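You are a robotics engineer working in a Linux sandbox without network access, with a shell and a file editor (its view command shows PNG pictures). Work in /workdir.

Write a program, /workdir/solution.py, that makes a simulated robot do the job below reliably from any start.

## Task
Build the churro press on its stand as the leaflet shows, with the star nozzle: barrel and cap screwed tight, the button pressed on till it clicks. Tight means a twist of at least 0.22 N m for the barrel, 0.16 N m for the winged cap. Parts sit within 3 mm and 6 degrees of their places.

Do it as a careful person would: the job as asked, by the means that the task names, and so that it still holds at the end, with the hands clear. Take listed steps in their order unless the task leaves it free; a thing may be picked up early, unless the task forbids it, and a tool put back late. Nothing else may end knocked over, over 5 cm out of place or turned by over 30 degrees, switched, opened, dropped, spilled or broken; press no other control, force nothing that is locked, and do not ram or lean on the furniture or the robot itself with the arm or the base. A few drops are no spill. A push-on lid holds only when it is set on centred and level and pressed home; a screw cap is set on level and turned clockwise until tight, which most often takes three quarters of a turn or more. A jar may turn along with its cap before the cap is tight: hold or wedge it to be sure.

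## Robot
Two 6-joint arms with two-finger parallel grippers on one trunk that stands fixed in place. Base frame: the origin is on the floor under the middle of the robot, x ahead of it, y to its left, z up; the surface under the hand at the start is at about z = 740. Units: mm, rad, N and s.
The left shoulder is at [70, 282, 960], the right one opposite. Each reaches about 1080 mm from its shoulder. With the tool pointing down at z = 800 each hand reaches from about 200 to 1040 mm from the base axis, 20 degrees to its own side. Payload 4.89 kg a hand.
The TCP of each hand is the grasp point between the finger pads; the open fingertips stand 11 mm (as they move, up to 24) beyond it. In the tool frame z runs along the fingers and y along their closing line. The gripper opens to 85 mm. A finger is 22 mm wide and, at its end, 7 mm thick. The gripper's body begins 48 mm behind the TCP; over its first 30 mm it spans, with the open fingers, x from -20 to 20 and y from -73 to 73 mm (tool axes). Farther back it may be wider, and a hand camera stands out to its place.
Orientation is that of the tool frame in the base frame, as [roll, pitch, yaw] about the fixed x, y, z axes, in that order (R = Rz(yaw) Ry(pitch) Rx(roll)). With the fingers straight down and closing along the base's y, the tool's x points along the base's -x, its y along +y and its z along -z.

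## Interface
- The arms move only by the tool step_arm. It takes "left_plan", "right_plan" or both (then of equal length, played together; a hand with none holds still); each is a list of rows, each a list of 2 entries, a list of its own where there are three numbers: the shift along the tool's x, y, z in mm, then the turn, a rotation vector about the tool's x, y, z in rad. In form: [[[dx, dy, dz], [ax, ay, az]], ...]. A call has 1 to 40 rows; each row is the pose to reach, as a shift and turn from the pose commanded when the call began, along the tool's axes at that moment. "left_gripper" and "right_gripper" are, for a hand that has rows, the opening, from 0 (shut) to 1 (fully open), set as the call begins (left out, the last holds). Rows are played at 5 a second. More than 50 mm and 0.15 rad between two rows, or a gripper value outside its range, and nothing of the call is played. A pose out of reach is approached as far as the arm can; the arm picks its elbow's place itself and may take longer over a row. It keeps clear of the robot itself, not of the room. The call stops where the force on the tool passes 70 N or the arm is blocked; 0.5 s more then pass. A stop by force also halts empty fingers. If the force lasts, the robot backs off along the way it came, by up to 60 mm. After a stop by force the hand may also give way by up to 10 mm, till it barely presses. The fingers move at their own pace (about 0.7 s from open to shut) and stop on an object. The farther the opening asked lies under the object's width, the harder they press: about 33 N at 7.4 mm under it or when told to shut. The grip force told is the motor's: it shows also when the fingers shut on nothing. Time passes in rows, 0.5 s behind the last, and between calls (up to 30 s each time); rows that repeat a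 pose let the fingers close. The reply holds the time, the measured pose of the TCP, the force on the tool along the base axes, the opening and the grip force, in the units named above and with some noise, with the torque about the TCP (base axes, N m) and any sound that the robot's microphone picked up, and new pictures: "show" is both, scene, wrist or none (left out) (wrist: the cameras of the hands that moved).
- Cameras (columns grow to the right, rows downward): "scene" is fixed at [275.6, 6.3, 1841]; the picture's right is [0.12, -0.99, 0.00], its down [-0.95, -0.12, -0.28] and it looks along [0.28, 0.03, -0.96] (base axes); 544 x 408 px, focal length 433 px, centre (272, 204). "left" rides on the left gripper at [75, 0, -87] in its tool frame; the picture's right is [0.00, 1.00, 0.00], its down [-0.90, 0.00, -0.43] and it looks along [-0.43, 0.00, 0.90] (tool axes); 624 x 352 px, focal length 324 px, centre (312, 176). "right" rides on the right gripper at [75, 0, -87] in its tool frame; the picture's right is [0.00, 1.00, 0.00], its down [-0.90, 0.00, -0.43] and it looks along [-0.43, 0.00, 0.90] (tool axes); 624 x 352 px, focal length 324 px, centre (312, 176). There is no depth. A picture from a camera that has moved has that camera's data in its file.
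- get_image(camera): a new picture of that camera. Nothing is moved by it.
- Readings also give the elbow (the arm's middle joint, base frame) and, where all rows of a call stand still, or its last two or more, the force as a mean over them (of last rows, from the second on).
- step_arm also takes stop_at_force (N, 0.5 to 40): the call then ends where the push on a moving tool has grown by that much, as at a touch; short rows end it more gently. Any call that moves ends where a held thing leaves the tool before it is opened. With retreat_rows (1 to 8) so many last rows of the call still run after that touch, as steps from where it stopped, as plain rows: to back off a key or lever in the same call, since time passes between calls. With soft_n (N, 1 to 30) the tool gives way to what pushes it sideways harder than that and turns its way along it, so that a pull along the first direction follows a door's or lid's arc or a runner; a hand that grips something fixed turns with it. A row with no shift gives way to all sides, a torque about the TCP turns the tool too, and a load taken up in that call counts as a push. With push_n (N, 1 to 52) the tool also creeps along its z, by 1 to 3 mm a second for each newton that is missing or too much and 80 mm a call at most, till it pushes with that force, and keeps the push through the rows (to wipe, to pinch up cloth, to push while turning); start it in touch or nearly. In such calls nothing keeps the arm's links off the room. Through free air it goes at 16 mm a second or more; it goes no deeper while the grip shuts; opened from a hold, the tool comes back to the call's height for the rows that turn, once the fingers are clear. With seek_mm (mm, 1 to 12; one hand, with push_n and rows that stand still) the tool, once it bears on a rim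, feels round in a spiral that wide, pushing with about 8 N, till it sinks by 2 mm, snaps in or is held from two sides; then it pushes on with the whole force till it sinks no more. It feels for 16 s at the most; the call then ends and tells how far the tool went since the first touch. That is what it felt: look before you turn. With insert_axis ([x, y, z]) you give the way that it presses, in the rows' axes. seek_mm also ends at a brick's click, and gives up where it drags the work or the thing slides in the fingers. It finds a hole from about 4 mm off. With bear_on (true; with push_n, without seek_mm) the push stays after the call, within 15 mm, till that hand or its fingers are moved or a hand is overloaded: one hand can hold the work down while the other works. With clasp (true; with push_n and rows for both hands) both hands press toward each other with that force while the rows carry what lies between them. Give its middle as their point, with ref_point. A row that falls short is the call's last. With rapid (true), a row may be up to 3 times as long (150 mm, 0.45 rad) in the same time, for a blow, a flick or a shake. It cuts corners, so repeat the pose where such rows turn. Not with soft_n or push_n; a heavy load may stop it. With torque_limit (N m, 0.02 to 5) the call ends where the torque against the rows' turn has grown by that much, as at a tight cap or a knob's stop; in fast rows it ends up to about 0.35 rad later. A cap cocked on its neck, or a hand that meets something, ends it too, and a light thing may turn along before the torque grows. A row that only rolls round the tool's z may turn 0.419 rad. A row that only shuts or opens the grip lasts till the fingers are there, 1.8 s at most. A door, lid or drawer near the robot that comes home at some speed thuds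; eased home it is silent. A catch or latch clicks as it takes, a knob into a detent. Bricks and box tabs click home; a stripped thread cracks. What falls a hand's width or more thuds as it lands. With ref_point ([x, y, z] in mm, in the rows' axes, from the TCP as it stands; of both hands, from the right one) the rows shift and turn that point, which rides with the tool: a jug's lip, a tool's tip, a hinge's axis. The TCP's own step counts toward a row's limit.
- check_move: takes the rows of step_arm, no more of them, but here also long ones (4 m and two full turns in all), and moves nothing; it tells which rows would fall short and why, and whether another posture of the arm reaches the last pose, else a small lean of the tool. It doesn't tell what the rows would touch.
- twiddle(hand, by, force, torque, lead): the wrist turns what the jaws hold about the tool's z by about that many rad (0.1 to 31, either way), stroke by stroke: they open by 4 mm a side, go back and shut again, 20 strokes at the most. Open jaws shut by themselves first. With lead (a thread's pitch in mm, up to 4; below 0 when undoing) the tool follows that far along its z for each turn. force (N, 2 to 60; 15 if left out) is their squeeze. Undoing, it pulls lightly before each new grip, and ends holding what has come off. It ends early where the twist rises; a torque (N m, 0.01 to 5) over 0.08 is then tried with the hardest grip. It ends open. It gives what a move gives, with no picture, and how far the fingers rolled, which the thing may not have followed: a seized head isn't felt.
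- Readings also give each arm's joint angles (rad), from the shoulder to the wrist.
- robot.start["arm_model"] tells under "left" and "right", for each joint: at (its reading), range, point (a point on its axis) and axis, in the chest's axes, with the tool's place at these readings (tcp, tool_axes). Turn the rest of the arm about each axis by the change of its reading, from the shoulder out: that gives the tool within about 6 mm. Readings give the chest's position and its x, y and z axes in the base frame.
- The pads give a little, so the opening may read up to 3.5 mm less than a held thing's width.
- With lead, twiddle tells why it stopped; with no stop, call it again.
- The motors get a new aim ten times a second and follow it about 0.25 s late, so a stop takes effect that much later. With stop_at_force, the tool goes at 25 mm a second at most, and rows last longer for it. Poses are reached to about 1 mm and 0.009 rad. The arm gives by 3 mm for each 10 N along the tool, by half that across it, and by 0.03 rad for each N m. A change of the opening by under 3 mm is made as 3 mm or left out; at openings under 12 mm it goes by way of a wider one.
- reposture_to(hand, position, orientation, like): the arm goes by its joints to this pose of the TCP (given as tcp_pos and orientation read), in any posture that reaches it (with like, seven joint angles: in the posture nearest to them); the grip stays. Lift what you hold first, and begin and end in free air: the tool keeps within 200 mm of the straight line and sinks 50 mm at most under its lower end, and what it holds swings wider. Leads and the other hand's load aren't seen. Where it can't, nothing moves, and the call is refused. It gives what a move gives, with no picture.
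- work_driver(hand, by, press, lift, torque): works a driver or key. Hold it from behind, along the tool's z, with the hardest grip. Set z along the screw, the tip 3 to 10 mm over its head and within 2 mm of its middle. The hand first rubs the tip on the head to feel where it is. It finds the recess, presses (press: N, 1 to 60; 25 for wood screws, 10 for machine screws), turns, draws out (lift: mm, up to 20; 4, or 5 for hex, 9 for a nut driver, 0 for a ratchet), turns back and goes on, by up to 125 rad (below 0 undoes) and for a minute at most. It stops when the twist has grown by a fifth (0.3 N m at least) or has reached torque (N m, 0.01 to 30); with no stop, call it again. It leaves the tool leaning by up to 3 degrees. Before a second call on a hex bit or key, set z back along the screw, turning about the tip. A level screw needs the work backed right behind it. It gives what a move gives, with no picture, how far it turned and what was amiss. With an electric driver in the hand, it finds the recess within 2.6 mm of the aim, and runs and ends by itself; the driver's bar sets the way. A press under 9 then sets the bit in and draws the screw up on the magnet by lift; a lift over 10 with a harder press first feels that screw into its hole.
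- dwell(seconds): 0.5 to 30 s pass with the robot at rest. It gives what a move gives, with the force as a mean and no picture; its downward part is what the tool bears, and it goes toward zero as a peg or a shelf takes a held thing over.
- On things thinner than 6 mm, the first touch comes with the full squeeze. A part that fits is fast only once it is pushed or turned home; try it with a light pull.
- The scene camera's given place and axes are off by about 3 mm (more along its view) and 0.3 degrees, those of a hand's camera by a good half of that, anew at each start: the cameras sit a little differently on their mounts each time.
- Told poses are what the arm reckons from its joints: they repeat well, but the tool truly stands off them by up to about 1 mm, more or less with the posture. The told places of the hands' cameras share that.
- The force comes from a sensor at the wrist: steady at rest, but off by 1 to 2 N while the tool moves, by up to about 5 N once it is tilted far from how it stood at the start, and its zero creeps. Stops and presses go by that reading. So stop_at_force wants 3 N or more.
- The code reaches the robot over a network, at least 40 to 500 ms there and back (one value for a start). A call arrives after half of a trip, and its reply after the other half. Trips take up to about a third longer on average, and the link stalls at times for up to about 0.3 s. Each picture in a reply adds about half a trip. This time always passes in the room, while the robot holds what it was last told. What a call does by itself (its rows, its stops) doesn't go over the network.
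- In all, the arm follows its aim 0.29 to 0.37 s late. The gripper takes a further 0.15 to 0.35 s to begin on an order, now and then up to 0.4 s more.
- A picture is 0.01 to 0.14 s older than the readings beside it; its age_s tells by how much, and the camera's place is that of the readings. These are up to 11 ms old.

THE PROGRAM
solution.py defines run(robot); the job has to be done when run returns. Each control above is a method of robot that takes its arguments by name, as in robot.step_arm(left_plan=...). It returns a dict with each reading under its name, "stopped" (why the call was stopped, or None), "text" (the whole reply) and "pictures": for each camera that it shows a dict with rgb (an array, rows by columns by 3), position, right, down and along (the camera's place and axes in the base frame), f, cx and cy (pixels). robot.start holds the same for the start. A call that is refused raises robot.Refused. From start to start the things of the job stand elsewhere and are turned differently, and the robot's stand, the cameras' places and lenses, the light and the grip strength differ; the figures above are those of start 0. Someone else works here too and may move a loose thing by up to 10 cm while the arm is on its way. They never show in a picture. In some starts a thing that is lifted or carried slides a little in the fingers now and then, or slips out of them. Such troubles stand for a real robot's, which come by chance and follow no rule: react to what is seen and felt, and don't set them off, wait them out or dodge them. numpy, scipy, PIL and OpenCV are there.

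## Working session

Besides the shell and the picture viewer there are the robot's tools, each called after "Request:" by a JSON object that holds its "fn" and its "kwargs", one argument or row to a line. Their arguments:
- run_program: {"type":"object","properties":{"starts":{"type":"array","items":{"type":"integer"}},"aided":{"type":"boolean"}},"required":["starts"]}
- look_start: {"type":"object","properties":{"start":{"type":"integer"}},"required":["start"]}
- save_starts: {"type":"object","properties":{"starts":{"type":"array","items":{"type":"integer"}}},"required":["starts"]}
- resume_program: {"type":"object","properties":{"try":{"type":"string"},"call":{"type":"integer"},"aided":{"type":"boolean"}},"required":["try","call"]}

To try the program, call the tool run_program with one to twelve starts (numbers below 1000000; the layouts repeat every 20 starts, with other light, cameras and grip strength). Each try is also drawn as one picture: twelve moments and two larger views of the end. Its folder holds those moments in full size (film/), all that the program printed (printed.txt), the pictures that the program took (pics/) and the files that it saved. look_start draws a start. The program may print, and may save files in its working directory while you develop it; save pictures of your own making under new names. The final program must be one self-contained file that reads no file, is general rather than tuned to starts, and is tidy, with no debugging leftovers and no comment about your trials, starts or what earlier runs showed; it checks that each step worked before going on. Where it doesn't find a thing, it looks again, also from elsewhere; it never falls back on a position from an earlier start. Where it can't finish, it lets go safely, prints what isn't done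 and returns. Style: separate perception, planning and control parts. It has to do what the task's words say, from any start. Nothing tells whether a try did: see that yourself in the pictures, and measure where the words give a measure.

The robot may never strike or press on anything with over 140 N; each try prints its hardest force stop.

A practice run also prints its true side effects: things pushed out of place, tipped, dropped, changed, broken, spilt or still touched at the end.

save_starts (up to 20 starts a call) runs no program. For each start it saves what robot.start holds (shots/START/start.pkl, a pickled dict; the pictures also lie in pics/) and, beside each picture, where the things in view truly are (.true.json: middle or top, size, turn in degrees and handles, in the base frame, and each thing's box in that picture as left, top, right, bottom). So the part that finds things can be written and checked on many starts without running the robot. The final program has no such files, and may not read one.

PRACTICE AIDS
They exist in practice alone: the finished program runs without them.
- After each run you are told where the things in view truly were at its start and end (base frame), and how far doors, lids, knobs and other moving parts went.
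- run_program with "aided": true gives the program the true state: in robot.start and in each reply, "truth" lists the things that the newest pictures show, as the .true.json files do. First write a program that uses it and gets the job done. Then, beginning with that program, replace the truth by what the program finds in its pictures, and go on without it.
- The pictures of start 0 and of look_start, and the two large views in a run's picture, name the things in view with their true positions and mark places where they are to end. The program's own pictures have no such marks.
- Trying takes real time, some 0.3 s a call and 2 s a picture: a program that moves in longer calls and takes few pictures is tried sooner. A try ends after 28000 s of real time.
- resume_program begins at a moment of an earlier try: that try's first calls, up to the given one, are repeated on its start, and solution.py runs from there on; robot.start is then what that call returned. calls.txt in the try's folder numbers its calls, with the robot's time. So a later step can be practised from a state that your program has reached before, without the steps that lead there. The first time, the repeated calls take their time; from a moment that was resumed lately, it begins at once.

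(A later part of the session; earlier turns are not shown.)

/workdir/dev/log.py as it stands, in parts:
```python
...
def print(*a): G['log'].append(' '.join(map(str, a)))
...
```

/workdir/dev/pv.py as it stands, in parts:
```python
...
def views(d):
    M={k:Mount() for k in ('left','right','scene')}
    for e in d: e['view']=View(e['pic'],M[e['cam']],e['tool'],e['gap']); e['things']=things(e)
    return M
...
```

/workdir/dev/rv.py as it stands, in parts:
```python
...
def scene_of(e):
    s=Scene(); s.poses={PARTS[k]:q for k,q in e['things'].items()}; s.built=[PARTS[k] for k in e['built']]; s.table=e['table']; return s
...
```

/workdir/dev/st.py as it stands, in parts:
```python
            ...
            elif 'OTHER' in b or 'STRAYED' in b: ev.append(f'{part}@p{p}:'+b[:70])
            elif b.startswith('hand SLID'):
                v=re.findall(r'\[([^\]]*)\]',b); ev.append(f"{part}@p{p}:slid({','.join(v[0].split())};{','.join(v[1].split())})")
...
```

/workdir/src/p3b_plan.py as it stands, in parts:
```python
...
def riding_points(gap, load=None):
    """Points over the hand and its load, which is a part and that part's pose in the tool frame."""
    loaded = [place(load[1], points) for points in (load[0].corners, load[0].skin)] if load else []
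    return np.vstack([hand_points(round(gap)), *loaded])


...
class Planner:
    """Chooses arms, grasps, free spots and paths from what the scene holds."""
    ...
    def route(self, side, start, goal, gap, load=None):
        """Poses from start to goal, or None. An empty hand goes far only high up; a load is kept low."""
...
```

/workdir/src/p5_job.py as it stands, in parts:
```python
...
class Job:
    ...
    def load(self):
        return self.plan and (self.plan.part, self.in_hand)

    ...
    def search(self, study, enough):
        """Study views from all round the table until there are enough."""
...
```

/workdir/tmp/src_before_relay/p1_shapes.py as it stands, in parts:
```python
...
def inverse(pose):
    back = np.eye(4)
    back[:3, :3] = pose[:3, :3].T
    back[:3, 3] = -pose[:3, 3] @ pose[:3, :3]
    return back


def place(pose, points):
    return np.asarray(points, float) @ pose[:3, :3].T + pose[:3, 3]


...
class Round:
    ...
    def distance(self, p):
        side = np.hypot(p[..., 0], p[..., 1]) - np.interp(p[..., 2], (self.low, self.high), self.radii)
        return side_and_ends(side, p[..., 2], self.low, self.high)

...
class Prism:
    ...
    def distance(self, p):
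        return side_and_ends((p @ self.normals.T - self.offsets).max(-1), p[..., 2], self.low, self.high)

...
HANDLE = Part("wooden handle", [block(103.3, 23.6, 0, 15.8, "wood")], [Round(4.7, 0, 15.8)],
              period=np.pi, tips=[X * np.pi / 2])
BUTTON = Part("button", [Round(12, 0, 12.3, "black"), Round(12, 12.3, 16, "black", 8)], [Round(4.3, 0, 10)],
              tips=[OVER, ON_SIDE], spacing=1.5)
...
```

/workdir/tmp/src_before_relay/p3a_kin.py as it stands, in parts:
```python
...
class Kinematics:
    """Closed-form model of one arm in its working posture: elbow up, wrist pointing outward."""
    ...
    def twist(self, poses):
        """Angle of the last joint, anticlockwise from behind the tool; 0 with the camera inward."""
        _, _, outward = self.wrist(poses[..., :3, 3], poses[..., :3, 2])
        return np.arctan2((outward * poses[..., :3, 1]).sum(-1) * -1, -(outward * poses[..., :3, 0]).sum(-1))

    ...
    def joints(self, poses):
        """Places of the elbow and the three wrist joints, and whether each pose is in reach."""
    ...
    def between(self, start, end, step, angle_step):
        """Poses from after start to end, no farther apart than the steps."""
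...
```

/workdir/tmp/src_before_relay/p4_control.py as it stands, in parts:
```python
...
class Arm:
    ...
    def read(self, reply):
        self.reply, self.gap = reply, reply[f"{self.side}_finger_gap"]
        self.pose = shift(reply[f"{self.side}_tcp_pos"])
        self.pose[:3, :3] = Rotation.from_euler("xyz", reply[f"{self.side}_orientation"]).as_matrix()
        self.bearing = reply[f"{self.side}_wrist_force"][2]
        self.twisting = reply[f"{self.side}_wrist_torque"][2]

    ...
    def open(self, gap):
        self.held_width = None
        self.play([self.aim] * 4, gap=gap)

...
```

Request:
{"fn": "run_program", "kwargs": {
  "starts": [60,61,62,63,64,65,66,67,68,69,70,71],
  "aided": true
}}

```text
start 60: the program ran to its end; ended at 1044 s after 411 calls; force stops 0; side effects: none; picture: runs/042_start60/film.png
truly, at the start (base frame, mm): churro press stand middle [457.0, 86.0, 753.0], turned -74.0 degrees; nozzle ring middle [615.0, 151.0, 754.0], turned 43.0 degrees; star nozzle middle [799.0, 263.0, 745.0], turned -174.0 degrees; white seal middle [594.0, 417.0, 754.0], turned -84.0 degrees; plunger middle [781.0, -221.0, 837.0], turned -64.0 degrees; wooden handle middle [694.0, 170.0, 748.0], turned 80.0 degrees; barrel middle [814.0, -47.0, 764.0], turned -142.0 degrees; winged cap middle [607.0, -256.0, 749.0], turned -64.0 degrees; black button middle [653.0, 61.0, 748.0], turned 1.0 degrees; round nozzle middle [670.0, 310.0, 745.0], turned -90.0 degrees; square nozzle middle [750.0, 355.0, 745.0], turned -90.0 degrees; seal rest middle [594.0, 417.0, 746.0], turned -84.0 degrees; leaflet middle [954.0, 301.0, 873.0], turned -87.0 degrees
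truly, at the end (base frame, mm): churro press stand middle [457.0, 86.0, 753.0], turned -74.0 degrees; nozzle ring middle [457.0, 86.0, 770.0], turned 44.0 degrees; wooden handle middle [457.0, 86.0, 951.0], turned 104.0 degrees; barrel middle [457.0, 86.0, 840.0], turned -107.0 degrees; winged cap middle [457.0, 86.0, 902.0], turned -75.0 degrees; seal rest middle [594.0, 417.0, 746.0], turned -84.0 degrees

button: no way was found for the hand
button: no way was found for the hand
button: no way was found for the hand
button: no way was found for the hand
Stopped, because the button couldn't be put in place. Not done: button
[411 p82 t1044] END built 8 cpu 247

start 61: the program ran to its end; ended at 1149 s after 478 calls; force stops 0; side effects: none; picture: runs/042_start61/film.png
truly, at the start (base frame, mm): churro press stand middle [507.0, 129.0, 753.0], turned 154.0 degrees; nozzle ring middle [693.0, -63.0, 754.0], turned 78.0 degrees; star nozzle middle [669.0, 109.0, 745.0], turned -66.0 degrees; white seal middle [602.0, 294.0, 754.0], turned -55.0 degrees; plunger middle [463.0, -238.0, 837.0], turned 65.0 degrees; wooden handle middle [533.0, -401.0, 748.0], turned -175.0 degrees; barrel middle [585.0, -213.0, 764.0], turned -64.0 degrees; winged cap middle [446.0, -43.0, 749.0], turned 101.0 degrees; black button middle [607.0, -7.0, 748.0], turned -82.0 degrees; seal rest middle [602.0, 294.0, 746.0], turned -55.0 degrees; round nozzle middle [670.0, 210.0, 745.0], turned -90.0 degrees; square nozzle middle [750.0, 255.0, 745.0], turned -90.0 degrees
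truly, at the end (base frame, mm): churro press stand middle [507.0, 129.0, 753.0], turned 154.0 degrees; nozzle ring middle [507.0, 129.0, 770.0], turned 92.0 degrees; wooden handle middle [507.0, 129.0, 951.0], turned 156.0 degrees; barrel middle [507.0, 129.0, 840.0], turned -29.0 degrees; winged cap middle [507.0, 129.0, 902.0], turned 156.0 degrees; black button middle [507.0, 128.0, 967.0], turned -134.0 degrees
nozzle ring: it slipped out of the fingers
barrel: dev drop
wooden handle: dev drop
button: dev drop
[478 p93 t1149] END built 9 cpu 152

start 62: the program ran to its end; ended at 725 s after 305 calls; force stops 0; side effects: none; picture: runs/042_start62/film.png
truly, at the start (base frame, mm): churro press stand middle [491.0, 169.0, 753.0], turned -101.0 degrees; nozzle ring middle [727.0, 77.0, 754.0], turned 65.0 degrees; star nozzle middle [662.0, 215.0, 745.0], turned -18.0 degrees; white seal middle [588.0, 453.0, 754.0], turned -119.0 degrees; plunger middle [752.0, -66.0, 837.0], turned 3.0 degrees; wooden handle middle [584.0, -237.0, 748.0], turned -32.0 degrees; barrel middle [450.0, -74.0, 764.0], turned 121.0 degrees; winged cap middle [647.0, -50.0, 749.0], turned -49.0 degrees; black button middle [475.0, -222.0, 748.0], turned 176.0 degrees; round nozzle middle [670.0, 310.0, 745.0], turned -90.0 degrees; seal rest middle [588.0, 453.0, 746.0], turned -119.0 degrees; square nozzle middle [750.0, 355.0, 745.0], turned -90.0 degrees
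truly, at the end (base frame, mm): churro press stand middle [491.0, 169.0, 753.0], turned -101.0 degrees; nozzle ring middle [491.0, 169.0, 770.0], turned 77.0 degrees; star nozzle middle [491.0, 170.0, 765.0], turned -29.0 degrees; white seal middle [490.0, 170.0, 772.0], turned -155.0 degrees; plunger middle [490.0, 169.0, 872.0], turned 32.0 degrees; wooden handle middle [372.0, 338.0, 748.0], turned -48.0 degrees; barrel middle [491.0, 169.0, 840.0], turned 83.0 degrees; winged cap middle [491.0, 169.0, 902.0], turned 79.0 degrees; black button middle [475.0, -222.0, 748.0], turned 176.0 degrees; seal rest middle [588.0, 453.0, 746.0], turned -119.0 degrees
den handle: no way was found for the hand
wooden handle: no way was found for the hand
wooden handle: no way was found for the hand
Stopped, because the wooden handle couldn't be put in place. Not done: wooden handle, button
[305 p52 t725] END built 7 cpu 473

start 63: the program ran to its end; ended at 1508 s after 642 calls; force stops 0; side effects: churro button on the floor; picture: runs/042_start63/film.png
truly, at the start (base frame, mm): churro press stand middle [700.0, 70.0, 753.0], turned -90.0 degrees; nozzle ring middle [804.0, 205.0, 754.0], turned -152.0 degrees; star nozzle middle [506.0, 114.0, 745.0], turned -64.0 degrees; white seal middle [518.0, 349.0, 754.0], turned -130.0 degrees; plunger middle [637.0, -199.0, 837.0], turned 65.0 degrees; wooden handle middle [854.0, -16.0, 748.0], turned 86.0 degrees; barrel middle [556.0, -45.0, 764.0], turned 67.0 degrees; winged cap middle [674.0, -91.0, 749.0], turned 87.0 degrees; black button middle [592.0, -340.0, 748.0], turned 134.0 degrees; round nozzle middle [720.0, 260.0, 745.0], turned -90.0 degrees; square nozzle middle [800.0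, 305.0, 745.0], turned -90.0 degrees; seal rest middle [518.0, 349.0, 746.0], turned -130.0 degrees
truly, at the end (base frame, mm): churro press stand middle [700.0, 70.0, 753.0], turned -90.0 degrees; nozzle ring middle [700.0, 70.0, 770.0], turned -152.0 degrees; wooden handle middle [699.0, 70.0, 951.0], turned -92.0 degrees; barrel middle [700.0, 70.0, 840.0], turned 30.0 degrees; winged cap middle [700.0, 70.0, 902.0], turned 89.0 degrees; seal rest middle [518.0, 349.0, 746.0], turned -130.0 degrees
button: no way was found for the hand
button: no way was found for the hand
button: no way was found for the hand
button: no way was found for the hand
Stopped, because the button couldn't be put in place. Not done: button
[642 p154 t1508] END built 8 cpu 315

start 64: the program ran to its end; ended at 661 s after 232 calls; force stops 0; side effects: none; picture: runs/042_start64/film.png
truly, at the start (base frame, mm): churro press stand middle [834.0, 42.0, 753.0], turned -22.0 degrees; nozzle ring middle [543.0, 258.0, 754.0], turned -80.0 degrees; star nozzle middle [650.0, 232.0, 745.0], turned -80.0 degrees; white seal middle [680.0, 423.0, 754.0], turned -122.0 degrees; plunger middle [648.0, 129.0, 837.0], turned -106.0 degrees; wooden handle middle [726.0, -193.0, 748.0], turned -103.0 degrees; barrel middle [569.0, -195.0, 764.0], turned 105.0 degrees; winged cap middle [547.0, 25.0, 749.0], turned -21.0 degrees; black button middle [490.0, 164.0, 748.0], turned 112.0 degrees; round nozzle middle [670.0, 310.0, 745.0], turned -90.0 degrees; seal rest middle [680.0, 423.0, 746.0], turned -122.0 degrees; square nozzle middle [750.0, 355.0, 745.0], turned -90.0 degrees; leaflet middle [930.0, 418.0, 873.0], turned -82.0 degrees
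truly, at the end (base frame, mm): churro press stand middle [815.0, 63.0, 753.0], turned -22.0 degrees; nozzle ring middle [814.0, 62.0, 770.0], turned -82.0 degrees; star nozzle middle [815.0, 63.0, 765.0], turned -141.0 degrees; white seal middle [814.0, 63.0, 773.0], turned -142.0 degrees; plunger middle [648.0, 129.0, 837.0], turned -106.0 degrees; wooden handle middle [726.0, -193.0, 748.0], turned -103.0 degrees; barrel middle [1100.0, 2.0, 763.0], turned 174.0 degrees; winged cap middle [547.0, 25.0, 749.0], turned -21.0 degrees; black button middle [490.0, 164.0, 748.0], turned 112.0 degrees
ke it
barrel: no way was found to take it
barrel: no way was found to take it
barrel: no way was found to take it
Stopped, because the barrel couldn't be put in place. Not done: barrel, plunger, winged cap, wooden handle, bu
[232 p71 t660] END built 4 cpu 165

start 65: the program ran to its end; ended at 392 s after 154 calls; force stops 0; side effects: none; picture: runs/042_start65/film.png
truly, at the start (base frame, mm): churro press stand middle [650.0, 18.0, 753.0], turned -89.0 degrees; nozzle ring middle [581.0, 162.0, 754.0], turned 77.0 degrees; star nozzle middle [416.0, 122.0, 745.0], turned 123.0 degrees; white seal middle [617.0, 265.0, 754.0], turned -76.0 degrees; plunger middle [601.0, -144.0, 837.0], turned 142.0 degrees; wooden handle middle [436.0, -187.0, 748.0], turned -7.0 degrees; barrel middle [497.0, -79.0, 764.0], turned 124.0 degrees; winged cap middle [807.0, -73.0, 749.0], turned 47.0 degrees; black button middle [543.0, -250.0, 748.0], turned 47.0 degrees; seal rest middle [617.0, 265.0, 746.0], turned -76.0 degrees; round nozzle middle [720.0, 210.0, 745.0], turned -90.0 degrees; square nozzle middle [800.0, 255.0, 745.0], turned -90.0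 degrees; leaflet middle [1010.0, 257.0, 873.0], turned -93.0 degrees
truly, at the end (base frame, mm): churro press stand middle [592.0, 48.0, 753.0], turned -91.0 degrees; nozzle ring middle [592.0, 48.0, 770.0], turned 89.0 degrees; star nozzle middle [592.0, 48.0, 765.0], turned 119.0 degrees; white seal middle [642.0, 28.0, 762.0], turned -93.0 degrees; plunger middle [601.0, -144.0, 837.0], turned 142.0 degrees; wooden handle middle [436.0, -187.0, 748.0], turned -7.0 degrees; barrel middle [497.0, -79.0, 764.0], turned 124.0 degrees; winged cap middle [807.0, -73.0, 749.0], turned 47.0 degrees; black button middle [543.0, -250.0, 748.0], turned 47.0 degrees
 to take it
seal: no way was found to take it
seal: no way was found to take it
seal: no way was found to take it
Stopped, because the seal couldn't be put in place. Not done: seal, barrel, plunger, winged cap, wooden handle
[154 p56 t392] END built 3 cpu 102

start 66: the program ran to its end; ended at 2662 s after 1101 calls; force stops 0; side effects: none; picture: runs/042_start66/film.png
truly, at the start (base frame, mm): churro press stand middle [725.0, 102.0, 753.0], turned -99.0 degrees; nozzle ring middle [590.0, 258.0, 754.0], turned -143.0 degrees; star nozzle middle [523.0, 379.0, 745.0], turned -95.0 degrees; white seal middle [627.0, 392.0, 754.0], turned -122.0 degrees; plunger middle [641.0, -25.0, 837.0], turned 132.0 degrees; wooden handle middle [878.0, -70.0, 748.0], turned 2.0 degrees; barrel middle [758.0, -267.0, 764.0], turned -22.0 degrees; winged cap middle [897.0, 48.0, 749.0], turned 9.0 degrees; black button middle [577.0, -6.0, 748.0], turned 115.0 degrees; seal rest middle [627.0, 392.0, 746.0], turned -122.0 degrees; round nozzle middle [720.0, 310.0, 745.0], turned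 -90.0 degrees; square nozzle middle [800.0, 355.0, 745.0], turned -90.0 degrees; leaflet middle [989.0, 431.0, 873.0], turned -92.0 degrees
truly, at the end (base frame, mm): churro press stand middle [725.0, 102.0, 753.0], turned -99.0 degrees; nozzle ring middle [725.0, 102.0, 770.0], turned -161.0 degrees; wooden handle middle [725.0, 103.0, 951.0], turned 80.0 degrees; barrel middle [725.0, 102.0, 840.0], turned -7.0 degrees; winged cap middle [725.0, 102.0, 902.0], turned 80.0 degrees; black button middle [646.0, 270.0, 752.0], turned 150.0 degrees; round nozzle middle [720.0, 310.0, 745.0], turned -90.0 degrees; seal rest middle [627.0, 392.0, 746.0], turned -122.0 degrees
t doesn't lie still
button: it doesn't lie still
button: it doesn't lie still
button: it doesn't lie still
button: it doesn't lie still
button: it doesn't lie still
button: it doesn't lie still
[1101 p338 t2662] END built 8 cpu 193 RuntimeError: too many calls

start 67: the program ran to its end; ended at 992 s after 407 calls; force stops 0; side effects: none; picture: runs/042_start67/film.png
truly, at the start (base frame, mm): churro press stand middle [698.0, 120.0, 753.0], turned 176.0 degrees; nozzle ring middle [368.0, 263.0, 754.0], turned 96.0 degrees; star nozzle middle [575.0, 238.0, 745.0], turned -73.0 degrees; white seal middle [546.0, 368.0, 754.0], turned -121.0 degrees; plunger middle [567.0, -26.0, 837.0], turned 73.0 degrees; wooden handle middle [516.0, 84.0, 748.0], turned -49.0 degrees; barrel middle [416.0, -242.0, 764.0], turned -153.0 degrees; winged cap middle [736.0, -99.0, 749.0], turned 139.0 degrees; black button middle [484.0, -71.0, 748.0], turned 101.0 degrees; round nozzle middle [670.0, 310.0, 745.0], turned -90.0 degrees; seal rest middle [546.0, 368.0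, 746.0], turned -121.0 degrees; square nozzle middle [750.0, 355.0, 745.0], turned -90.0 degrees; leaflet middle [973.0, 296.0, 873.0], turned -85.0 degrees
truly, at the end (base frame, mm): churro press stand middle [698.0, 120.0, 753.0], turned 176.0 degrees; nozzle ring middle [698.0, 120.0, 770.0], turned 54.0 degrees; plunger middle [698.0, 120.0, 872.0], turned 91.0 degrees; wooden handle middle [698.0, 120.0, 951.0], turned 178.0 degrees; barrel middle [698.0, 120.0, 840.0], turned 122.0 degrees; winged cap middle [698.0, 120.0, 902.0], turned 178.0 degrees; black button middle [698.0, 120.0, 967.0], turned 111.0 degrees; seal rest middle [546.0, 369.0, 746.0], turned -120.0 degrees
seal: dev drop
wooden handle: dev drop
[407 p72 t991] END built 9 cpu 67

start 68: the program ran to its end; ended at 856 s after 365 calls; force stops 0; side effects: none; picture: runs/042_start68/film.png
truly, at the start (base frame, mm): churro press stand middle [613.0, 5.0, 753.0], turned 149.0 degrees; nozzle ring middle [790.0, 38.0, 754.0], turned 170.0 degrees; star nozzle middle [610.0, 161.0, 745.0], turned -142.0 degrees; white seal middle [697.0, 320.0, 754.0], turned -112.0 degrees; plunger middle [777.0, -346.0, 837.0], turned -132.0 degrees; wooden handle middle [423.0, -90.0, 748.0], turned -43.0 degrees; barrel middle [532.0, -342.0, 764.0], turned 179.0 degrees; winged cap middle [746.0, -230.0, 749.0], turned 65.0 degrees; black button middle [660.0, -361.0, 748.0], turned 179.0 degrees; round nozzle middle [720.0, 160.0, 745.0], turned -90.0 degrees; square nozzle middle [800.0, 205.0, 745.0], turned -90.0 degrees; seal rest middle [697.0, 320.0, 746.0], turned -112.0 degrees
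truly, at the end (base frame, mm): churro press stand middle [613.0, 5.0, 753.0], turned 149.0 degrees; nozzle ring middle [613.0, 5.0, 770.0], turned 148.0 degrees; star nozzle middle [613.0, 5.0, 765.0], turned -154.0 degrees; white seal middle [614.0, 5.0, 772.0], turned -153.0 degrees; wooden handle middle [613.0, 5.0, 951.0], turned -31.0 degrees; barrel middle [613.0, 5.0, 840.0], turned -164.0 degrees; winged cap middle [613.0, 5.0, 902.0], turned -31.0 degrees; black button middle [613.0, 5.0, 967.0], turned -141.0 degrees
wooden handle: dev drop
[365 p68 t856] END built 9 cpu 59

start 69: the program ran to its end; ended at 1127 s after 451 calls; force stops 0; side effects: none; picture: runs/042_start69/film.png
truly, at the start (base frame, mm): churro press stand middle [849.0, -36.0, 753.0], turned -106.0 degrees; nozzle ring middle [570.0, 215.0, 754.0], turned -7.0 degrees; star nozzle middle [528.0, 409.0, 745.0], turned 84.0 degrees; white seal middle [625.0, 358.0, 754.0], turned -60.0 degrees; plunger middle [732.0, -251.0, 837.0], turned 50.0 degrees; wooden handle middle [442.0, -70.0, 748.0], turned 38.0 degrees; barrel middle [759.0, 118.0, 764.0], turned -155.0 degrees; winged cap middle [576.0, -380.0, 749.0], turned 71.0 degrees; black button middle [690.0, -53.0, 748.0], turned 99.0 degrees; seal rest middle [625.0, 358.0, 746.0], turned -60.0 degrees; round nozzle middle [720.0, 210.0, 745.0], turned -90.0 degrees; square nozzle middle [800.0, 255.0, 745.0], turned -90.0 degrees
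truly, at the end (base frame, mm): churro press stand middle [810.0, -56.0, 753.0], turned -106.0 degrees; nozzle ring middle [810.0, -56.0, 770.0], turned -48.0 degrees; wooden handle middle [812.0, -56.0, 951.0], turned 74.0 degrees; barrel middle [810.0, -56.0, 840.0], turned -165.0 degrees; winged cap middle [810.0, -56.0, 902.0], turned 74.0 degrees; black button middle [811.0, -56.0, 967.0], turned 103.0 degrees
star nozzle: dev drop
winged cap: dev drop
wooden handle: dev drop
[451 p87 t1127] END built 9 cpu 99

start 70: the program ran to its end; ended at 1038 s after 467 calls; force stops 0; side effects: none; picture: runs/042_start70/film.png
truly, at the start (base frame, mm): churro press stand middle [563.0, 27.0, 753.0], turned -19.0 degrees; nozzle ring middle [709.0, 118.0, 754.0], turned 28.0 degrees; star nozzle middle [762.0, -17.0, 745.0], turned 140.0 degrees; white seal middle [542.0, 189.0, 754.0], turned -58.0 degrees; plunger middle [843.0, -201.0, 837.0], turned -28.0 degrees; wooden handle middle [468.0, -125.0, 748.0], turned -31.0 degrees; barrel middle [671.0, -333.0, 764.0], turned -126.0 degrees; winged cap middle [673.0, -142.0, 749.0], turned 100.0 degrees; black button middle [504.0, -292.0, 748.0], turned -57.0 degrees; seal rest middle [542.0, 189.0, 746.0], turned -58.0 degrees; round nozzle middle [670.0, 210.0, 745.0], turned -90.0 degrees; square nozzle middle [750.0, 255.0, 745.0], turned -90.0 degrees
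truly, at the end (base frame, mm): churro press stand middle [563.0, 27.0, 753.0], turned -20.0 degrees; nozzle ring middle [563.0, 27.0, 770.0], turned 39.0 degrees; plunger middle [563.0, 26.0, 872.0], turned 1.0 degrees; wooden handle middle [564.0, 26.0, 951.0], turned -19.0 degrees; barrel middle [563.0, 27.0, 840.0], turned -60.0 degrees; winged cap middle [563.0, 27.0, 902.0], turned 162.0 degrees; black button middle [579.0, -19.0, 764.0], turned 75.0 degrees
el: the fingers met something on their way in
winged cap: dev drop
button: dev drop
button: no way was found to take it
button: no way was found to take it
Stopped, because the button is nowhere to be seen. Not done: button
[467 p102 t1038] END built 8 cpu 95

start 71: the program ran to its end; ended at 928 s after 412 calls; force stops 0; side effects: none; picture: runs/042_start71/film.png
truly, at the start (base frame, mm): churro press stand middle [897.0, 11.0, 753.0], turned 4.0 degrees; nozzle ring middle [776.0, 462.0, 754.0], turned -134.0 degrees; star nozzle middle [664.0, 126.0, 745.0], turned -119.0 degrees; white seal middle [600.0, 300.0, 754.0], turned -116.0 degrees; plunger middle [756.0, 110.0, 837.0], turned -101.0 degrees; wooden handle middle [569.0, -283.0, 748.0], turned -90.0 degrees; barrel middle [561.0, 58.0, 764.0], turned 98.0 degrees; winged cap middle [696.0, -115.0, 749.0], turned 19.0 degrees; black button middle [835.0, -166.0, 748.0], turned 7.0 degrees; round nozzle middle [720.0, 260.0, 745.0], turned -90.0 degrees; seal rest middle [600.0, 300.0, 746.0], turned -116.0 degrees; square nozzle middle [800.0, 305.0, 745.0], turned -90.0 degrees; leaflet middle [955.0, 365.0, 873.0], turned -95.0 degrees
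truly, at the end (base frame, mm): churro press stand middle [778.0, -10.0, 753.0], turned 4.0 degrees; nozzle ring middle [778.0, -10.0, 770.0], turned -178.0 degrees; plunger middle [778.0, -10.0, 872.0], turned -101.0 degrees; wooden handle middle [778.0, -10.0, 951.0], turned -11.0 degrees; barrel middle [778.0, -10.0, 840.0], turned 76.0 degrees; winged cap middle [778.0, -10.0, 902.0], turned 7.0 degrees
barrel: it slipped out of the fingers
plunger: dev drop
[412 p72 t928] END built 9 cpu 122
```

```bash
cd /workdir && python3 - <<'EOF'
import re
s=open('dev/st.py').read()
s=s.replace("elif b.startswith('hand SLID'):","elif b.startswith('hand SLID') and len(sys.argv)>2:")
open('dev/st.py','w').write(s)
EOF
python3 dev/st.py 042 | sed 's/stopped in row//g; s/the held thing left the tool//g' | cut -c1-1000
```

```text
042_start60 ring@p11:! DEV DROP 2 12 at [140.9  53.3  13.9] | "nozzle ring: dev drop" | barrel@p34:! DEV DROP 5 15 at [ 384.2 -101.8   38.6] | "barrel: dev drop" | barrel@p38:handNONE | plunger@p48:! DEV DROP 3 29 at [ 289.5 -275.6   13.3] | "plunger: dev drop" | plunger@p54:seek | button@p70:! DEV DROP 17 23 at [ 45.2 -29.9 233.1] | button@p70:!  : thud  | "button: dev drop" | button@p71:notfound | "button: no way was found for the hand" | "Stopped, because the button couldn't be put in place. Not done: button" | t1044 END built 8 cpu 247 
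042_start61 ring@p11:!  7 (right hand):    | "nozzle ring: it slipped out of the fingers" | barrel@p33:! DEV DROP 12 17 at [  70.9 -329.8   70.7] | "barrel: dev drop" | barrel@p34:notfound | plunger@p50:notseated | plunger@p51:notfound | handle@p64:! DEV DROP 20 37 at [  55.3 -132.2   80.4] | "wooden handle: dev drop" | button@p74:! DEV DROP 9 23 at [ 12.1 -93.1 108.5] | button@p74:!  : thud  | "button: dev drop" | t1149 END built 9 cpu 152 
042_start62 ring@p13:seek | handle@p51:! DEV DROP 31 33 at [-25.3  50.  249.7] | handle@p51:!  : thud  | "wooden handle: dev drop" | "wooden handle: no way was found for the hand" | "Stopped, because the wooden handle couldn't be put in place. Not done: wooden ha" | t725 END built 7 cpu 473 
042_start63 barrel@p33:! DEV DROP 2 15 at [-128.5 -107.7   14.8] | "barrel: dev drop" | barrel@p34:notfound | cap@p57:! DEV DROP 14 24 at [-68.6 -10.1 212.4] | cap@p57:!  : thud  | "winged cap: dev drop" | handle@p72:! DEV DROP 11 22 at [ 62.9 -11.8 207.5] | handle@p72:!  : thud  | "wooden handle: dev drop" | "wooden handle: it doesn't lie still" | button@p91:! DEV DROP 32 33 at [ -8.4  14.8 250.4] | button@p91:!  : thud  | "button: dev drop" | ... | "Stopped, because the button couldn't be put in place. Not done: button" | t1508 END built 8 cpu 315 
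042_start64 ring@p13:OTHER MOVED stand [815.0, 63.0, 769.0] [815.0, 63.0, 753.0] | nozzle@p21:! DEV DROP 12 17 at [31.9 38.6 58.2] | "star nozzle: dev drop" | barrel@p45:! DEV DROP 17 20 at [-16.5 -18.1  66.3] | "barrel: dev drop" | "barrel: no way was found to take it" | "Stopped, because the barrel couldn't be put in place. Not done: barrel, plunger," | t660 END built 4 cpu 165 
042_start65 ring@p11:! DEV DROP 3 11 at [-51.7 108.2  30.6] | "nozzle ring: dev drop" | ring@p12:OTHER MOVED stand [650.0, 18.0, 753.0] [592.0, 48.0, 753.0] | ring@p12:review STRAYED ['stand'] 0.8s | ring@p13:review STRAYED ['stand'] 0.6s | seal@p28:! DEV DROP 12 15 at [ 51.5 -23.4  66.2] | "seal: dev drop" | "seal: no way was found to take it" | "Stopped, because the seal couldn't be put in place. Not done: seal, barrel, plun" | t392 END built 3 cpu 102 
042_start66 button@p62:! DEV DROP 9 23 at [-95.4  14.8  86.8] | button@p62:!  : thud  | "button: dev drop" | button@p69:notfound | "button: it doesn't lie still" | button@p103:notfound | "button: it doesn't lie still" | button@p132:notfound | "button: it doesn't lie still" | button@p161:notfound | "button: it doesn't lie still" | button@p185:notfound | "button: it doesn't lie still" | ... | "RuntimeError: too many calls" | t2662 END built 8 cpu 193 RuntimeError: too many calls
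042_start67 ring@p13:seek | seal@p23:! DEV DROP 2 19 at [-149.3  225.9   26.2] | "seal: dev drop" | handle@p59:! DEV DROP 20 26 at [  8.1  -5.  242.6] | "wooden handle: dev drop" | t991 END built 9 cpu 67 
042_start68 handle@p51:! DEV DROP 12 27 at [-104.8  -62.    99.5] | handle@p51:!  : thud  | "wooden handle: dev drop" | t856 END built 9 cpu 59 
042_start69 ring@p13:OTHER MOVED stand [811.0, -56.0, 770.0] [810.0, -56.0, 753.0] | nozzle@p21:! DEV DROP 9 10 at [-332.2  315.9   14.4] | "star nozzle: dev drop" | cap@p59:! DEV DROP 14 30 at [-114.1  -79.1   21.3] | "winged cap: dev drop" | handle@p69:! DEV DROP 19 27 at [-76.   51.1 166.6] | handle@p69:!  : thud  | "wooden handle: dev drop" | t1127 END built 9 cpu 99 
042_start70 seal@p23:! DEV DROP 11 13 at [45.1  7.7 66.5] | "seal: dev drop" | barrel@p32:! approach stopped [-12.3 -17.8  21.7] [ 1.4 -2.4 -2.1]  11 (right hand): th | "barrel: the fingers met something on their way in" | cap@p51:! DEV DROP 0 24 at [ 109.2 -169.3   13.8] | "winged cap: dev drop" | button@p67:! DEV DROP 22 25 at [ 14.7 -31.2 250. ] | button@p67:!  : thud  | "button: dev drop" | button@p68:notfound | "button: no way was found to take it" | button@p79:notfound | "button: no way was found to take it" | ... | "Stopped, because the button is nowhere to be seen. Not done: button" | t1038 END built 8 cpu 95 
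042_start71 ring@p13:OTHER MOVED stand [779.0, -10.0, 768.0] [778.0, -10.0, 753.0] | barrel@p33:!  13 (right hand):    | "barrel: it slipped out of the fingers" | plunger@p47:! DEV DROP 9 18 at [-12.   89.6  82.2] | "plunger: dev drop" | t928 END built 9 cpu 122 
```

```bash
cd /workdir && cat > dev/t19.py <<'EOF'
import sys,glob,re,pickle,numpy as np
for d in sorted(glob.glob(f'/workdir/runs/{sys.argv[1]}*')):
    L=open(d+'/log.txt').read()
    if '== button' not in L: continue
    V=pickle.load(open(d+'/views.pkl','rb')); n0=int(re.search(r'p(\d+) t\d+\] == button',L)[1])
    def tr(n,name): return ([t['yaw'] for t in V[n]['truth'] if t['name']==name]+[np.nan])[0]
    w=lambda a:(a+90)%180-90; st=tr(n0,'churro press stand'); last=max(V)
    print(d[-11:],'handle',[w(tr(n,'wooden handle')-st) for n in (n0-1,n0,last-1,last)],'cap',w(tr(n0,'winged cap')-st),'seen %.0f'%w(np.degrees(np.arctan2(*V[last]['things']['wooden handle'][1::-1,0]))-st), 'seek' if 'seek' in L[L.index('== button'):] else '')
EOF
python3 dev/t19.py '0[34][0249]' | sed 's/\.0//g' | awk '{print}' | head -60; sed -n '/== wooden/,$p' runs/042_start71/log.txt | cut -c1-160 | tail -24
```

```text
[369 p62 t837]  find wooden handle True 0.44 err[0.6 0.  0.2] tilt0/0 0.3s
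[373 p62 t846]  shut 24.0 23.6
[375 p63 t848]  hand 0.36 d [0.2 0.1 0. ] [ 0. -0. -0.] err[0.5 0.2 0.4] tilt0/0
[378 p64 t856]  hand 0.45 d [0.2 0.  0. ] [ 0. -0. -0.] err[-0.6  0.2  0.4] tilt0/0
[378 p64 t856]  base True 0.30 err[ 0.7 -0.2  0.3] tilt0/0 | e ring 0.36 [-0.8 -0.9] | barrel 0.19 [-0.9 -0.4] | lunger 0.26 [-0.7  0.3] | ed cap 0.29 [-0.2 -0.
[380 p65 t860]  hand 0.45 d [ 0. -0.  0.] [ 0. -0. -0.] err[-0.7  0.   0.2] tilt0/0
[382 p65 t865]  touch True h0.4 [-0.7  1.1  1.8]
[387 p66 t873]  seated wooden handle True 0.49 [ 0.6  0.1 -0.6] err[ 0.5  0.2 -0.4] tilt0/0
[387 p66 t873] == button
[387 p66 t873]  plan ('right', True, 'lean0/0', 'tilt0>0', array([778. ,  -9.9, 966.8])) 0.1s
[389 p67 t877]  find button True 0.51 err[ 0.9 -0.6 -0. ] tilt0/0 0.2s
[389 p67 t877]  plan ('right', True, 'lean0/0', 'tilt0>0', array([778. ,  -9.9, 966.8])) 0.1s
[391 p68 t884]  find button True 0.54 err[ 0.6 -0.3  0.1] tilt0/0 0.1s
[395 p68 t893]  shut 23.5 24.1
[397 p69 t895]  hand 0.49 d [-0.2 -0.  -0. ] [ 0. -0. -0.] err[ 0.8 -0.4 -0.1] tilt0/0
[399 p70 t901]  hand 0.54 d [-0. -0. -0.] [ 0. -0. -0.] err[ 0.9  0.5 -0.5] tilt0/0
[399 p70 t901]  base True 0.29 err[ 1.5 -0.6 -0. ] tilt0/0 | e ring 0.28 [-1.2 -1.7] | barrel 0.22 [-0.6 -0.2] | lunger 0.35 [-1.   0.6] | ed cap 0.17 [-0.2 -0.
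[401 p71 t904]  hand 0.43 d [ 0.  0. -0.] [ 0. -0. -0.] err[ 1.2 -0.4  0.1] tilt0/0
[403 p71 t908]  touch True h1.3 [-0.9  2.1  1.5]
[404 p71 t911]   !  : snap 
[405 p71 t912]  push (20.0,) {} 5.6 h-3.3
[410 p72 t920]  seated button True 0.42 [ 0.1 -0.3  0.2] err[ 0.5 -0.4  0.1] tilt0/0
The churro press is built.
[412 p72 t928] END built 9 cpu 122 Traceback (most recent call last):
  File "/workdir/dev/t19.py", line 3, in <module>
    L=open(d+'/log.txt').read()
      ~~~~^^^^^^^^^^^^^^
FileNotFoundError: [Errno 2] No such file or directory: '/workdir/runs/030_start7/log.txt'
```

```bash
cd /workdir && for r in 034 039 040 042; do python3 dev/t19.py $r; done | sed 's/\.0//g'
```

```text
034_start42 handle [-10, -10, -10, -11] cap -10 seen -10 
034_start43 handle [-7, -7, -1, -1] cap -7 seen -1 
034_start44 handle [-9, -9, -9, -9] cap -9 seen -9 
034_start45 handle [-8, -8, -5, -5] cap -8 seen -8 seek
034_start46 handle [-1, -1, -1, -1] cap -1 seen -1 
034_start47 handle [-9, -9, -9, -9] cap -8 seen -9 
034_start48 handle [-8, -8, -8, -9] cap -9 seen -8 
034_start49 handle [-6, -6, -6, -6] cap -6 seen -7 
034_start50 handle [-2, -2, -2, -1] cap -1 seen -1 
034_start51 handle [-11, -11, -11, -11] cap -11 seen -11 
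034_start52 handle [-3, -3, -3, -4] cap -4 seen -3 
034_start53 handle [-1, -1, -1, -2] cap -1 seen -1 
039_start48 handle [-18, -18, -18, -17] cap -2 seen -18 
039_start51 handle [1, 1, 1, 1] cap 1 seen 1 
039_start52 handle [0, 0, 0, 1] cap 0 seen 0 
039_start53 handle [-1, -1, -1, -1] cap -1 seen -1 
040_start54 handle [1, 1, 1, 1] cap 1 seen 1 
040_start55 handle [0, 1, 1, 0] cap 1 seen 0 
040_start56 handle [1, 0, 0, 0] cap 1 seen 0 
040_start57 handle [-3, -3, -3, -3] cap -3 seen -3 
040_start59 handle [0, 0, 0, 0] cap 0 seen 0 
042_start60 handle [-1, -1, -2, -2] cap -1 seen -1 
042_start61 handle [2, 2, 2, 2] cap 2 seen 2 
042_start63 handle [-1, -1, -2, -2] cap -1 seen -1 
042_start66 handle [-1, -1, -1, -1] cap -1 seen -1 
042_start67 handle [2, 2, 2, 2] cap 2 seen 2 
042_start68 handle [0, 0, 0, 0] cap 0 seen 0 
042_start69 handle [0, 0, 0, 0] cap 0 seen 0 
042_start70 handle [1, 1, 1, 1] cap 2 seen 1 
042_start71 handle [-15, -15, -15, -15] cap 3 seen -15 
```

```bash
cd /workdir && sed -n '/== button/,$p' runs/034_start43/log.txt | cut -c1-130; python3 - <<'EOF'
import pickle,re
V=pickle.load(open('/workdir/runs/034_start43/views.pkl','rb'))
for n in sorted(V)[-12:]: print(n,[(t['name'][-6:],t['centre'],t['yaw']) for t in V[n]['truth'] if 'handle' in t['name'] or 'button' in t['name']], V[n]['tool'][:3,3].round())
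EOF
```

```text
[288 p54 t640] == button
[288 p54 t640]  plan ('right', True, 'lean0/0', 'tilt0>0', array([700.9,  69.8, 966.1])) 0.1s
[291 p55 t647]  find button True 0.60 err[ 0.8 -0.3 -0. ] tilt0/0 0.1s
[291 p55 t647]  plan ('right', True, 'lean0/0', 'tilt0>0', array([700.9,  69.8, 966.1])) 0.1s
[293 p56 t653]  find button True 0.56 err[0.5 0.3 0. ] tilt0/0 0.1s
[297 p56 t662]  shut 24.0 34.6
[299 p57 t664]  hand 0.51 d [-0. -0. -0.] [-0. -0. -0.] err[-0.3 -0.4  0.6] tilt0/0
[302 p58 t673]  hand 0.49 d [ 0. -0. -0.] [-0. -0. -0.] err[-0.2  0.4  0.2] tilt0/0
[302 p58 t673]  base True 0.45 err[ 0.5 -0.6 -0.8] tilt0/0 | e ring 0.43 [-0.3  0. ] | barrel 0.20 [-0.2 -0.4] | lunger 0.39 [ 0.6
[304 p59 t677]  hand 0.49 d [ 0. -0. -0.] [-0. -0.  0.] err[-0.2  0.2 -0.3] tilt0/0
[306 p59 t680]  touch True h2.2 [-0.5 -0.7  0.7]
[307 p59 t683]   !  : snap 
[308 p59 t684]  push (20.0,) {} 7.4 h1.0
[313 p60 t693]  seated button True 0.53 [-0.7  0.4  0.6] err[ 0.4 -0.3 -0.2] tilt0/0
The churro press is built.
[315 p60 t700] END built 9 cpu 32 
49 [('handle', [854.0, -17.0, 748.0], 86.0), ('button', [592.0, -340.0, 748.0], 134.0)] [ 760.  -66. 1029.]
50 [('handle', [854.0, -17.0, 748.0], 86.0), ('button', [592.0, -340.0, 748.0], 134.0)] [853. -18. 801.]
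51 [('handle', [853.0, -17.0, 762.0], 86.0), ('button', [592.0, -340.0, 748.0], 134.0)] [853. -17. 781.]
52 [('handle', [665.0, 75.0, 997.0], 83.0), ('button', [592.0, -340.0, 748.0], 134.0)] [ 665.   74. 1016.]
53 [('handle', [700.0, 70.0, 986.0], 83.0), ('button', [592.0, -340.0, 748.0], 134.0)] [ 700.   70. 1004.]
54 [('handle', [701.0, 70.0, 951.0], 83.0), ('button', [592.0, -340.0, 748.0], 134.0)] [ 701.   69. 1004.]
55 [('handle', [701.0, 70.0, 951.0], 83.0), ('button', [592.0, -340.0, 748.0], 134.0)] [ 489. -356. 1030.]
56 [('handle', [701.0, 70.0, 951.0], 83.0), ('button', [592.0, -340.0, 748.0], 134.0)] [ 593. -340.  801.]
57 [('handle', [701.0, 70.0, 951.0], 83.0), ('button', [593.0, -339.0, 761.0], 134.0)] [ 593. -339.  783.]
58 [('handle', [701.0, 70.0, 951.0], 89.0), ('button', [684.0, 100.0, 998.0], 174.0)] [ 684.  100. 1019.]
59 [('handle', [701.0, 70.0, 951.0], 89.0), ('button', [701.0, 69.0, 986.0], 174.0)] [ 701.   69. 1007.]
60 [('handle', [701.0, 70.0, 951.0], 89.0), ('button', [700.0, 70.0, 967.0], 174.0)] [ 701.   69. 1020.]
```

```bash
cd /workdir && sed -n 1,30p dev/mc.py; sed -n '299,303p' runs/034_start43/calls.txt
```

```text
# mc.py MODE N [parts]: offline Monte-Carlo of planning. MODE: plain | moved | fallen
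exec(open('/workdir/dev/rv.py').read())
import os,collections
st=pickle.load(open('/workdir/shots/0/start.pkl','rb'))
kin={s:Kinematics(st['arm_model'][s],np.array(st['chest position'])) for s in ('left','right')}
if not os.path.exists('/workdir/tmp/layouts.pkl'):
    LY={}
    for d in sorted(glob.glob('/workdir/runs/0[23]*')):
        k=int(d.split('start')[-1])%20
        try: V=pickle.load(open(d+'/views.pkl','rb'))
        except Exception: continue
        es=[e for e in (V or {}).values() if all(p.name in e['things'] for p in PRESS) and len(e['built'])==1]
        if es: LY[k]=es[0]['things']
    pickle.dump(LY,open('/workdir/tmp/layouts.pkl','wb'))
LY=pickle.load(open('/workdir/tmp/layouts.pkl','rb'))
def fresh(k):
    s=Scene(); s.poses={PARTS[n]:q.copy() for n,q in LY[k].items()}; pl=Planner(s,kin,None)
    if not pl.builders(s.poses[STAND][:3,3]):
        p=pl.stand_move(STAND,s.poses[STAND]); s.poses[STAND]=STAND.resting(p.goal,740)
    return s,pl
def upto(s,part):
    for p in PRESS[1:PRESS.index(part)]: s.poses[p]=s.seat(p); s.built.append(p)
def chain(s,pl,part):
    out=[];t=time.process_time()
    for _ in range(6):
        pose=s.poses[part]; p=pl.next_move(part,pose)
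        if p is None: out.append('NONE'); break
        leans=[np.degrees(np.arccos(np.clip(-(q@p.grasp)[2,2],-1,1))) for q in (pose,p.goal)]
        tool=pose@p.grasp; load=(part,inverse(p.grasp))
        r=pl.route(p.side,raised(tool,14),raised(p.goal,s.top()+22-p.goal[2,3] if p.into_press else 10)@p.grasp,p.hold.width,load)
299 664.2 s step_arm
300 669.6 s step_arm
301 672.4 s step_arm
302 673.4 s step_arm
303 675.5 s step_arm
```

```bash
cd /workdir && cat > tmp/x.py <<'EOF'
exec(open('/workdir/dev/rv.py').read())
st=pickle.load(open('/workdir/shots/0/start.pkl','rb'))
kin={s:Kinematics(st['arm_model'][s],np.array(st['chest position'])) for s in ('left','right')}
V=load('034_start43'); e=V[57]; s=scene_of(e); pl=Planner(s,kin,None)
load_=(BUTTON,e['in_hand']); path=pl.route('right',e['tool'],V[58]['tool'],24,load_)
rows=[e['tool']]
for g in path: rows+=kin['right'].between(rows[-1],g,30,0.14)
pts=riding_points(24,load_); H=s.poses[HANDLE]
for r in rows:
    d=HANDLE.distance(place(inverse(H)@r,pts)); k=d.argmin()
    J=np.stack(kin['right'].joints(r[None])[0],1)[0]; links=np.concatenate(np.linspace(J[:-1],J[1:],9))
    print(r[:3,3].round(),'hand %.0f'%d.min(),pts[k].round(),'links %.0f'%HANDLE.distance(place(inverse(H),links)).min(),'twist %.0f'%np.degrees(kin['right'].twist(r)))
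EOF
python3 tmp/x.py
```

```text
[ 593. -339.  783.] hand 311 [  9.  68. -76.] links 373 twist -5
[ 593. -339.  783.] hand 311 [  9.  68. -76.] links 374 twist -5
[ 595. -317.  783.] hand 289 [  9.  68. -76.] links 351 twist -6
[ 598. -295.  783.] hand 268 [ -9.  68. -76.] links 329 twist -6
[ 601. -272.  783.] hand 247 [ -9.  68. -76.] links 307 twist -7
[ 603. -250.  783.] hand 225 [ -9.  68. -76.] links 285 twist -8
[ 606. -228.  783.] hand 205 [ -9.  68. -76.] links 264 twist -8
[ 609. -205.  783.] hand 184 [ -9.  68. -76.] links 242 twist -9
[ 611. -183.  783.] hand 165 [ -9.  68. -76.] links 220 twist -10
[ 614. -161.  783.] hand 143 [  -8.   44. -170.] links 199 twist -10
[ 617. -138.  783.] hand 120 [  -8.   44. -170.] links 178 twist -11
[ 619. -116.  783.] hand 98 [  -8.   44. -170.] links 157 twist -12
[622. -94. 783.] hand 75 [  -8.   44. -170.] links 137 twist -12
[625. -71. 783.] hand 53 [  -8.   44. -170.] links 118 twist -13
[627. -49. 785.] hand 34 [ -29.   34. -170.] links 102 twist -13
[628. -41. 814.] hand 27 [ -29.   34. -130.] links 119 twist -14
[629. -34. 843.] hand 23 [ -34.   29. -110.] links 140 twist -14
[630. -26. 872.] hand 24 [ -39.   23. -100.] links 165 twist -14
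[633.  -4. 872.] hand 17 [ -44.    8. -100.] links 163 twist -15
[635.  18. 872.] hand 14 [ -44.   -8. -100.] links 163 twist -15
[636.  26. 901.] hand 19 [-20. -27. -55.] links 190 twist -16
[637.  33. 929.] hand 19 [-20. -26. -22.] links 218 twist -16
[638.  41. 958.] hand 26 [-15. -36. -17.] links 246 twist -16
[642.  46. 977.] hand 24 [-11. -26.  18.] links 264 twist -15
[646.  51. 997.] hand 27 [-11. -20.  24.] links 283 twist -14
[ 653.   60. 1002.] hand 25 [-11. -20.  24.] links 287 twist -11
[ 661.   70. 1011.] hand 28 [-11.  -6.  29.] links 296 twist -9
[ 669.   80. 1011.] hand 25 [-10.  -7.  29.] links 295 twist -7
[ 676.   90. 1019.] hand 32 [-10.  -7.  29.] links 303 twist -4
[ 684.  100. 1019.] hand 32 [-12.   2.  29.] links 303 twist -2
[ 684.  100. 1019.] hand 32 [-12.   2.  29.] links 303 twist -2
```

```bash
cd /workdir && sed -n '/DEV DROP 17 23/,$p' runs/042_start60/log.txt | cut -c1-170 | head -24; echo; sed -n '/DEV DROP 31 33/,$p' runs/042_start62/log.txt | cut -c1-170 | head -12; echo;  sed -n '/DEV DROP 9 23/,$p' runs/042_start66/log.txt | cut -c1-170 | head -24
```

```text
[377 p70 t923]   ! DEV DROP 17 23 at [ 45.2 -29.9 233.1]
[378 p70 t925]   !  : thud 
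button: dev drop
[383 p71 t935]  find button False -1.00  0.0s
[385 p72 t939]  find button False -1.00  0.0s
[387 p73 t944]  find button False -1.00  0.9s
[389 p74 t949]  find button False -1.00  0.4s
[393 p75 t960]  find button False -1.00  0.0s
[395 p76 t965]  find button False -1.00  0.9s
[397 p77 t971]  find button False -1.00  0.3s
[401 p78 t983]  find button False -1.00  0.7s
[403 p79 t989]  find button False -1.00  0.4s
[405 p80 t994]  find button False -1.00  0.1s
[408 p81 t1004]  find button False -1.00  0.2s
[410 p82 t1009]  find button True 0.41 err[-943.8  311.6    5.3] tilt40/119 0.9s
[410 p82 t1009]  plan ('left', False, 'lean50/1', 'tilt40>90', array([428.2, 371.6, 756. ])) 2.3s
button: no way was found for the hand
[410 p82 t1009]  plan ('left', False, 'lean50/1', 'tilt40>90', array([428.2, 371.6, 756. ])) 1.2s
button: no way was found for the hand
[410 p82 t1009]  plan ('left', False, 'lean50/1', 'tilt40>90', array([428.2, 371.6, 756. ])) 1.3s
button: no way was found for the hand
[410 p82 t1009]  plan ('left', False, 'lean50/1', 'tilt40>90', array([428.2, 371.6, 756. ])) 1.8s
button: no way was found for the hand
[410 p82 t1009]  plan ('left', False, 'lean50/1', 'tilt40>90', array([428.2, 371.6, 756. ])) 1.5s

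[296 p51 t674]   ! DEV DROP 31 33 at [-25.3  50.  249.7]
[297 p51 t676]   !  : thud 
wooden handle: dev drop
[302 p52 t685]  find wooden handle True 0.53 err[-0.6  0.3 -0.2] tilt0/180 1.4s
[302 p52 t685]  plan ('left', True, 'lean0/0', 'tilt0>0', array([490.5, 169.1, 948.7])) 0.1s
wooden handle: no way was found for the hand
[304 p52 t693]  plan ('left', True, 'lean0/0', 'tilt0>0', array([490.5, 169.1, 948.7])) 0.0s
wooden handle: no way was found for the hand
[304 p52 t693]  plan ('left', True, 'lean0/0', 'tilt0>0', array([490.5, 169.1, 948.7])) 0.1s
wooden handle: no way was found for the hand
[304 p52 t693]  plan ('left', True, 'lean0/0', 'tilt0>0', array([490.5, 169.1, 948.7])) 0.0s
wooden handle: no way was found for the hand

[335 p62 t717]   ! DEV DROP 9 23 at [-95.4  14.8  86.8]
[336 p62 t718]   !  : thud 
button: dev drop
[341 p63 t728]  find button True 0.52 err[-0.6 -0.1 -0.1] tilt180/180 1.2s
[341 p63 t728]  plan ('left', False, 'lean0/0', 'tilt180>180', array([603.4, 166.9, 760. ])) 11.1s
[345 p64 t752]  find button True 0.48 err[ 0.7  0.3 -0. ] tilt180/180 1.2s
[345 p64 t752]  plan ('left', False, 'lean0/0', 'tilt180>180', array([654.7, 217.3, 760. ])) 7.3s
[347 p65 t766]  find button True 0.55 err[ 1.1  0.3 -1.8] tilt178/180 1.6s
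[351 p65 t776]  shut 23.6 42.0
[353 p66 t778]  hand 0.35 d [-0.4  0.  -0. ] [ 0. -0. -0.] err[ 0.4  0.2 -1.5] tilt178/179
[355 p67 t781]  hand 0.50 d [-0.1  0.   0. ] [ 0. -0. -0.] err[ 1.1 -0.5 -2.4] tilt180/177
[357 p67 t784]  touch True z754.4 [0.2 0.5 1.2]
[359 p67 t788]  plan ('left', False, 'lean45/45', 'tilt180>90', array([647.5, 213.6, 756. ])) 3.3s
[362 p68 t798]  find button True 0.48 err[-0.2 -0.4 -0. ] tilt180/180 0.1s
[362 p68 t798]  plan ('left', False, 'lean45/45', 'tilt180>90', array([647.1, 262. , 755.9])) 5.1s
[364 p69 t809]  find button False 0.25  0.1s
[366 p70 t814]  find button True 0.47 err[ 0.2 -0.3 -0. ] tilt180/180 0.2s
[366 p70 t814]  plan ('left', False, 'lean45/45', 'tilt180>90', array([649.2, 260.8, 756. ])) 4.4s
[369 p71 t826]  find button True 0.40 err[ 0.1 -0.2 -0. ] tilt180/180 0.3s
[373 p71 t835]  shut 24.0 41.7
[375 p72 t837]  hand SLID 0.53 d [-1.5 -0.1  2.2] [0.  3.2 0.1] err[ 0.4 -1.2 -3. ] tilt177/180
[377 p73 t842]  hand 0.34 d [-0.  0.  0.] [-0.1  0.   0.3] err[ 1.9  1.8 -0.5] tilt90/87
[379 p73 t845]  touch True z751.6 [ 0.2 -0.9  1.7]
[381 p73 t848]  plan ('left', False, 'lean45/45', 'tilt90>0', array([653.6, 267.4, 744. ])) 0.5s
```

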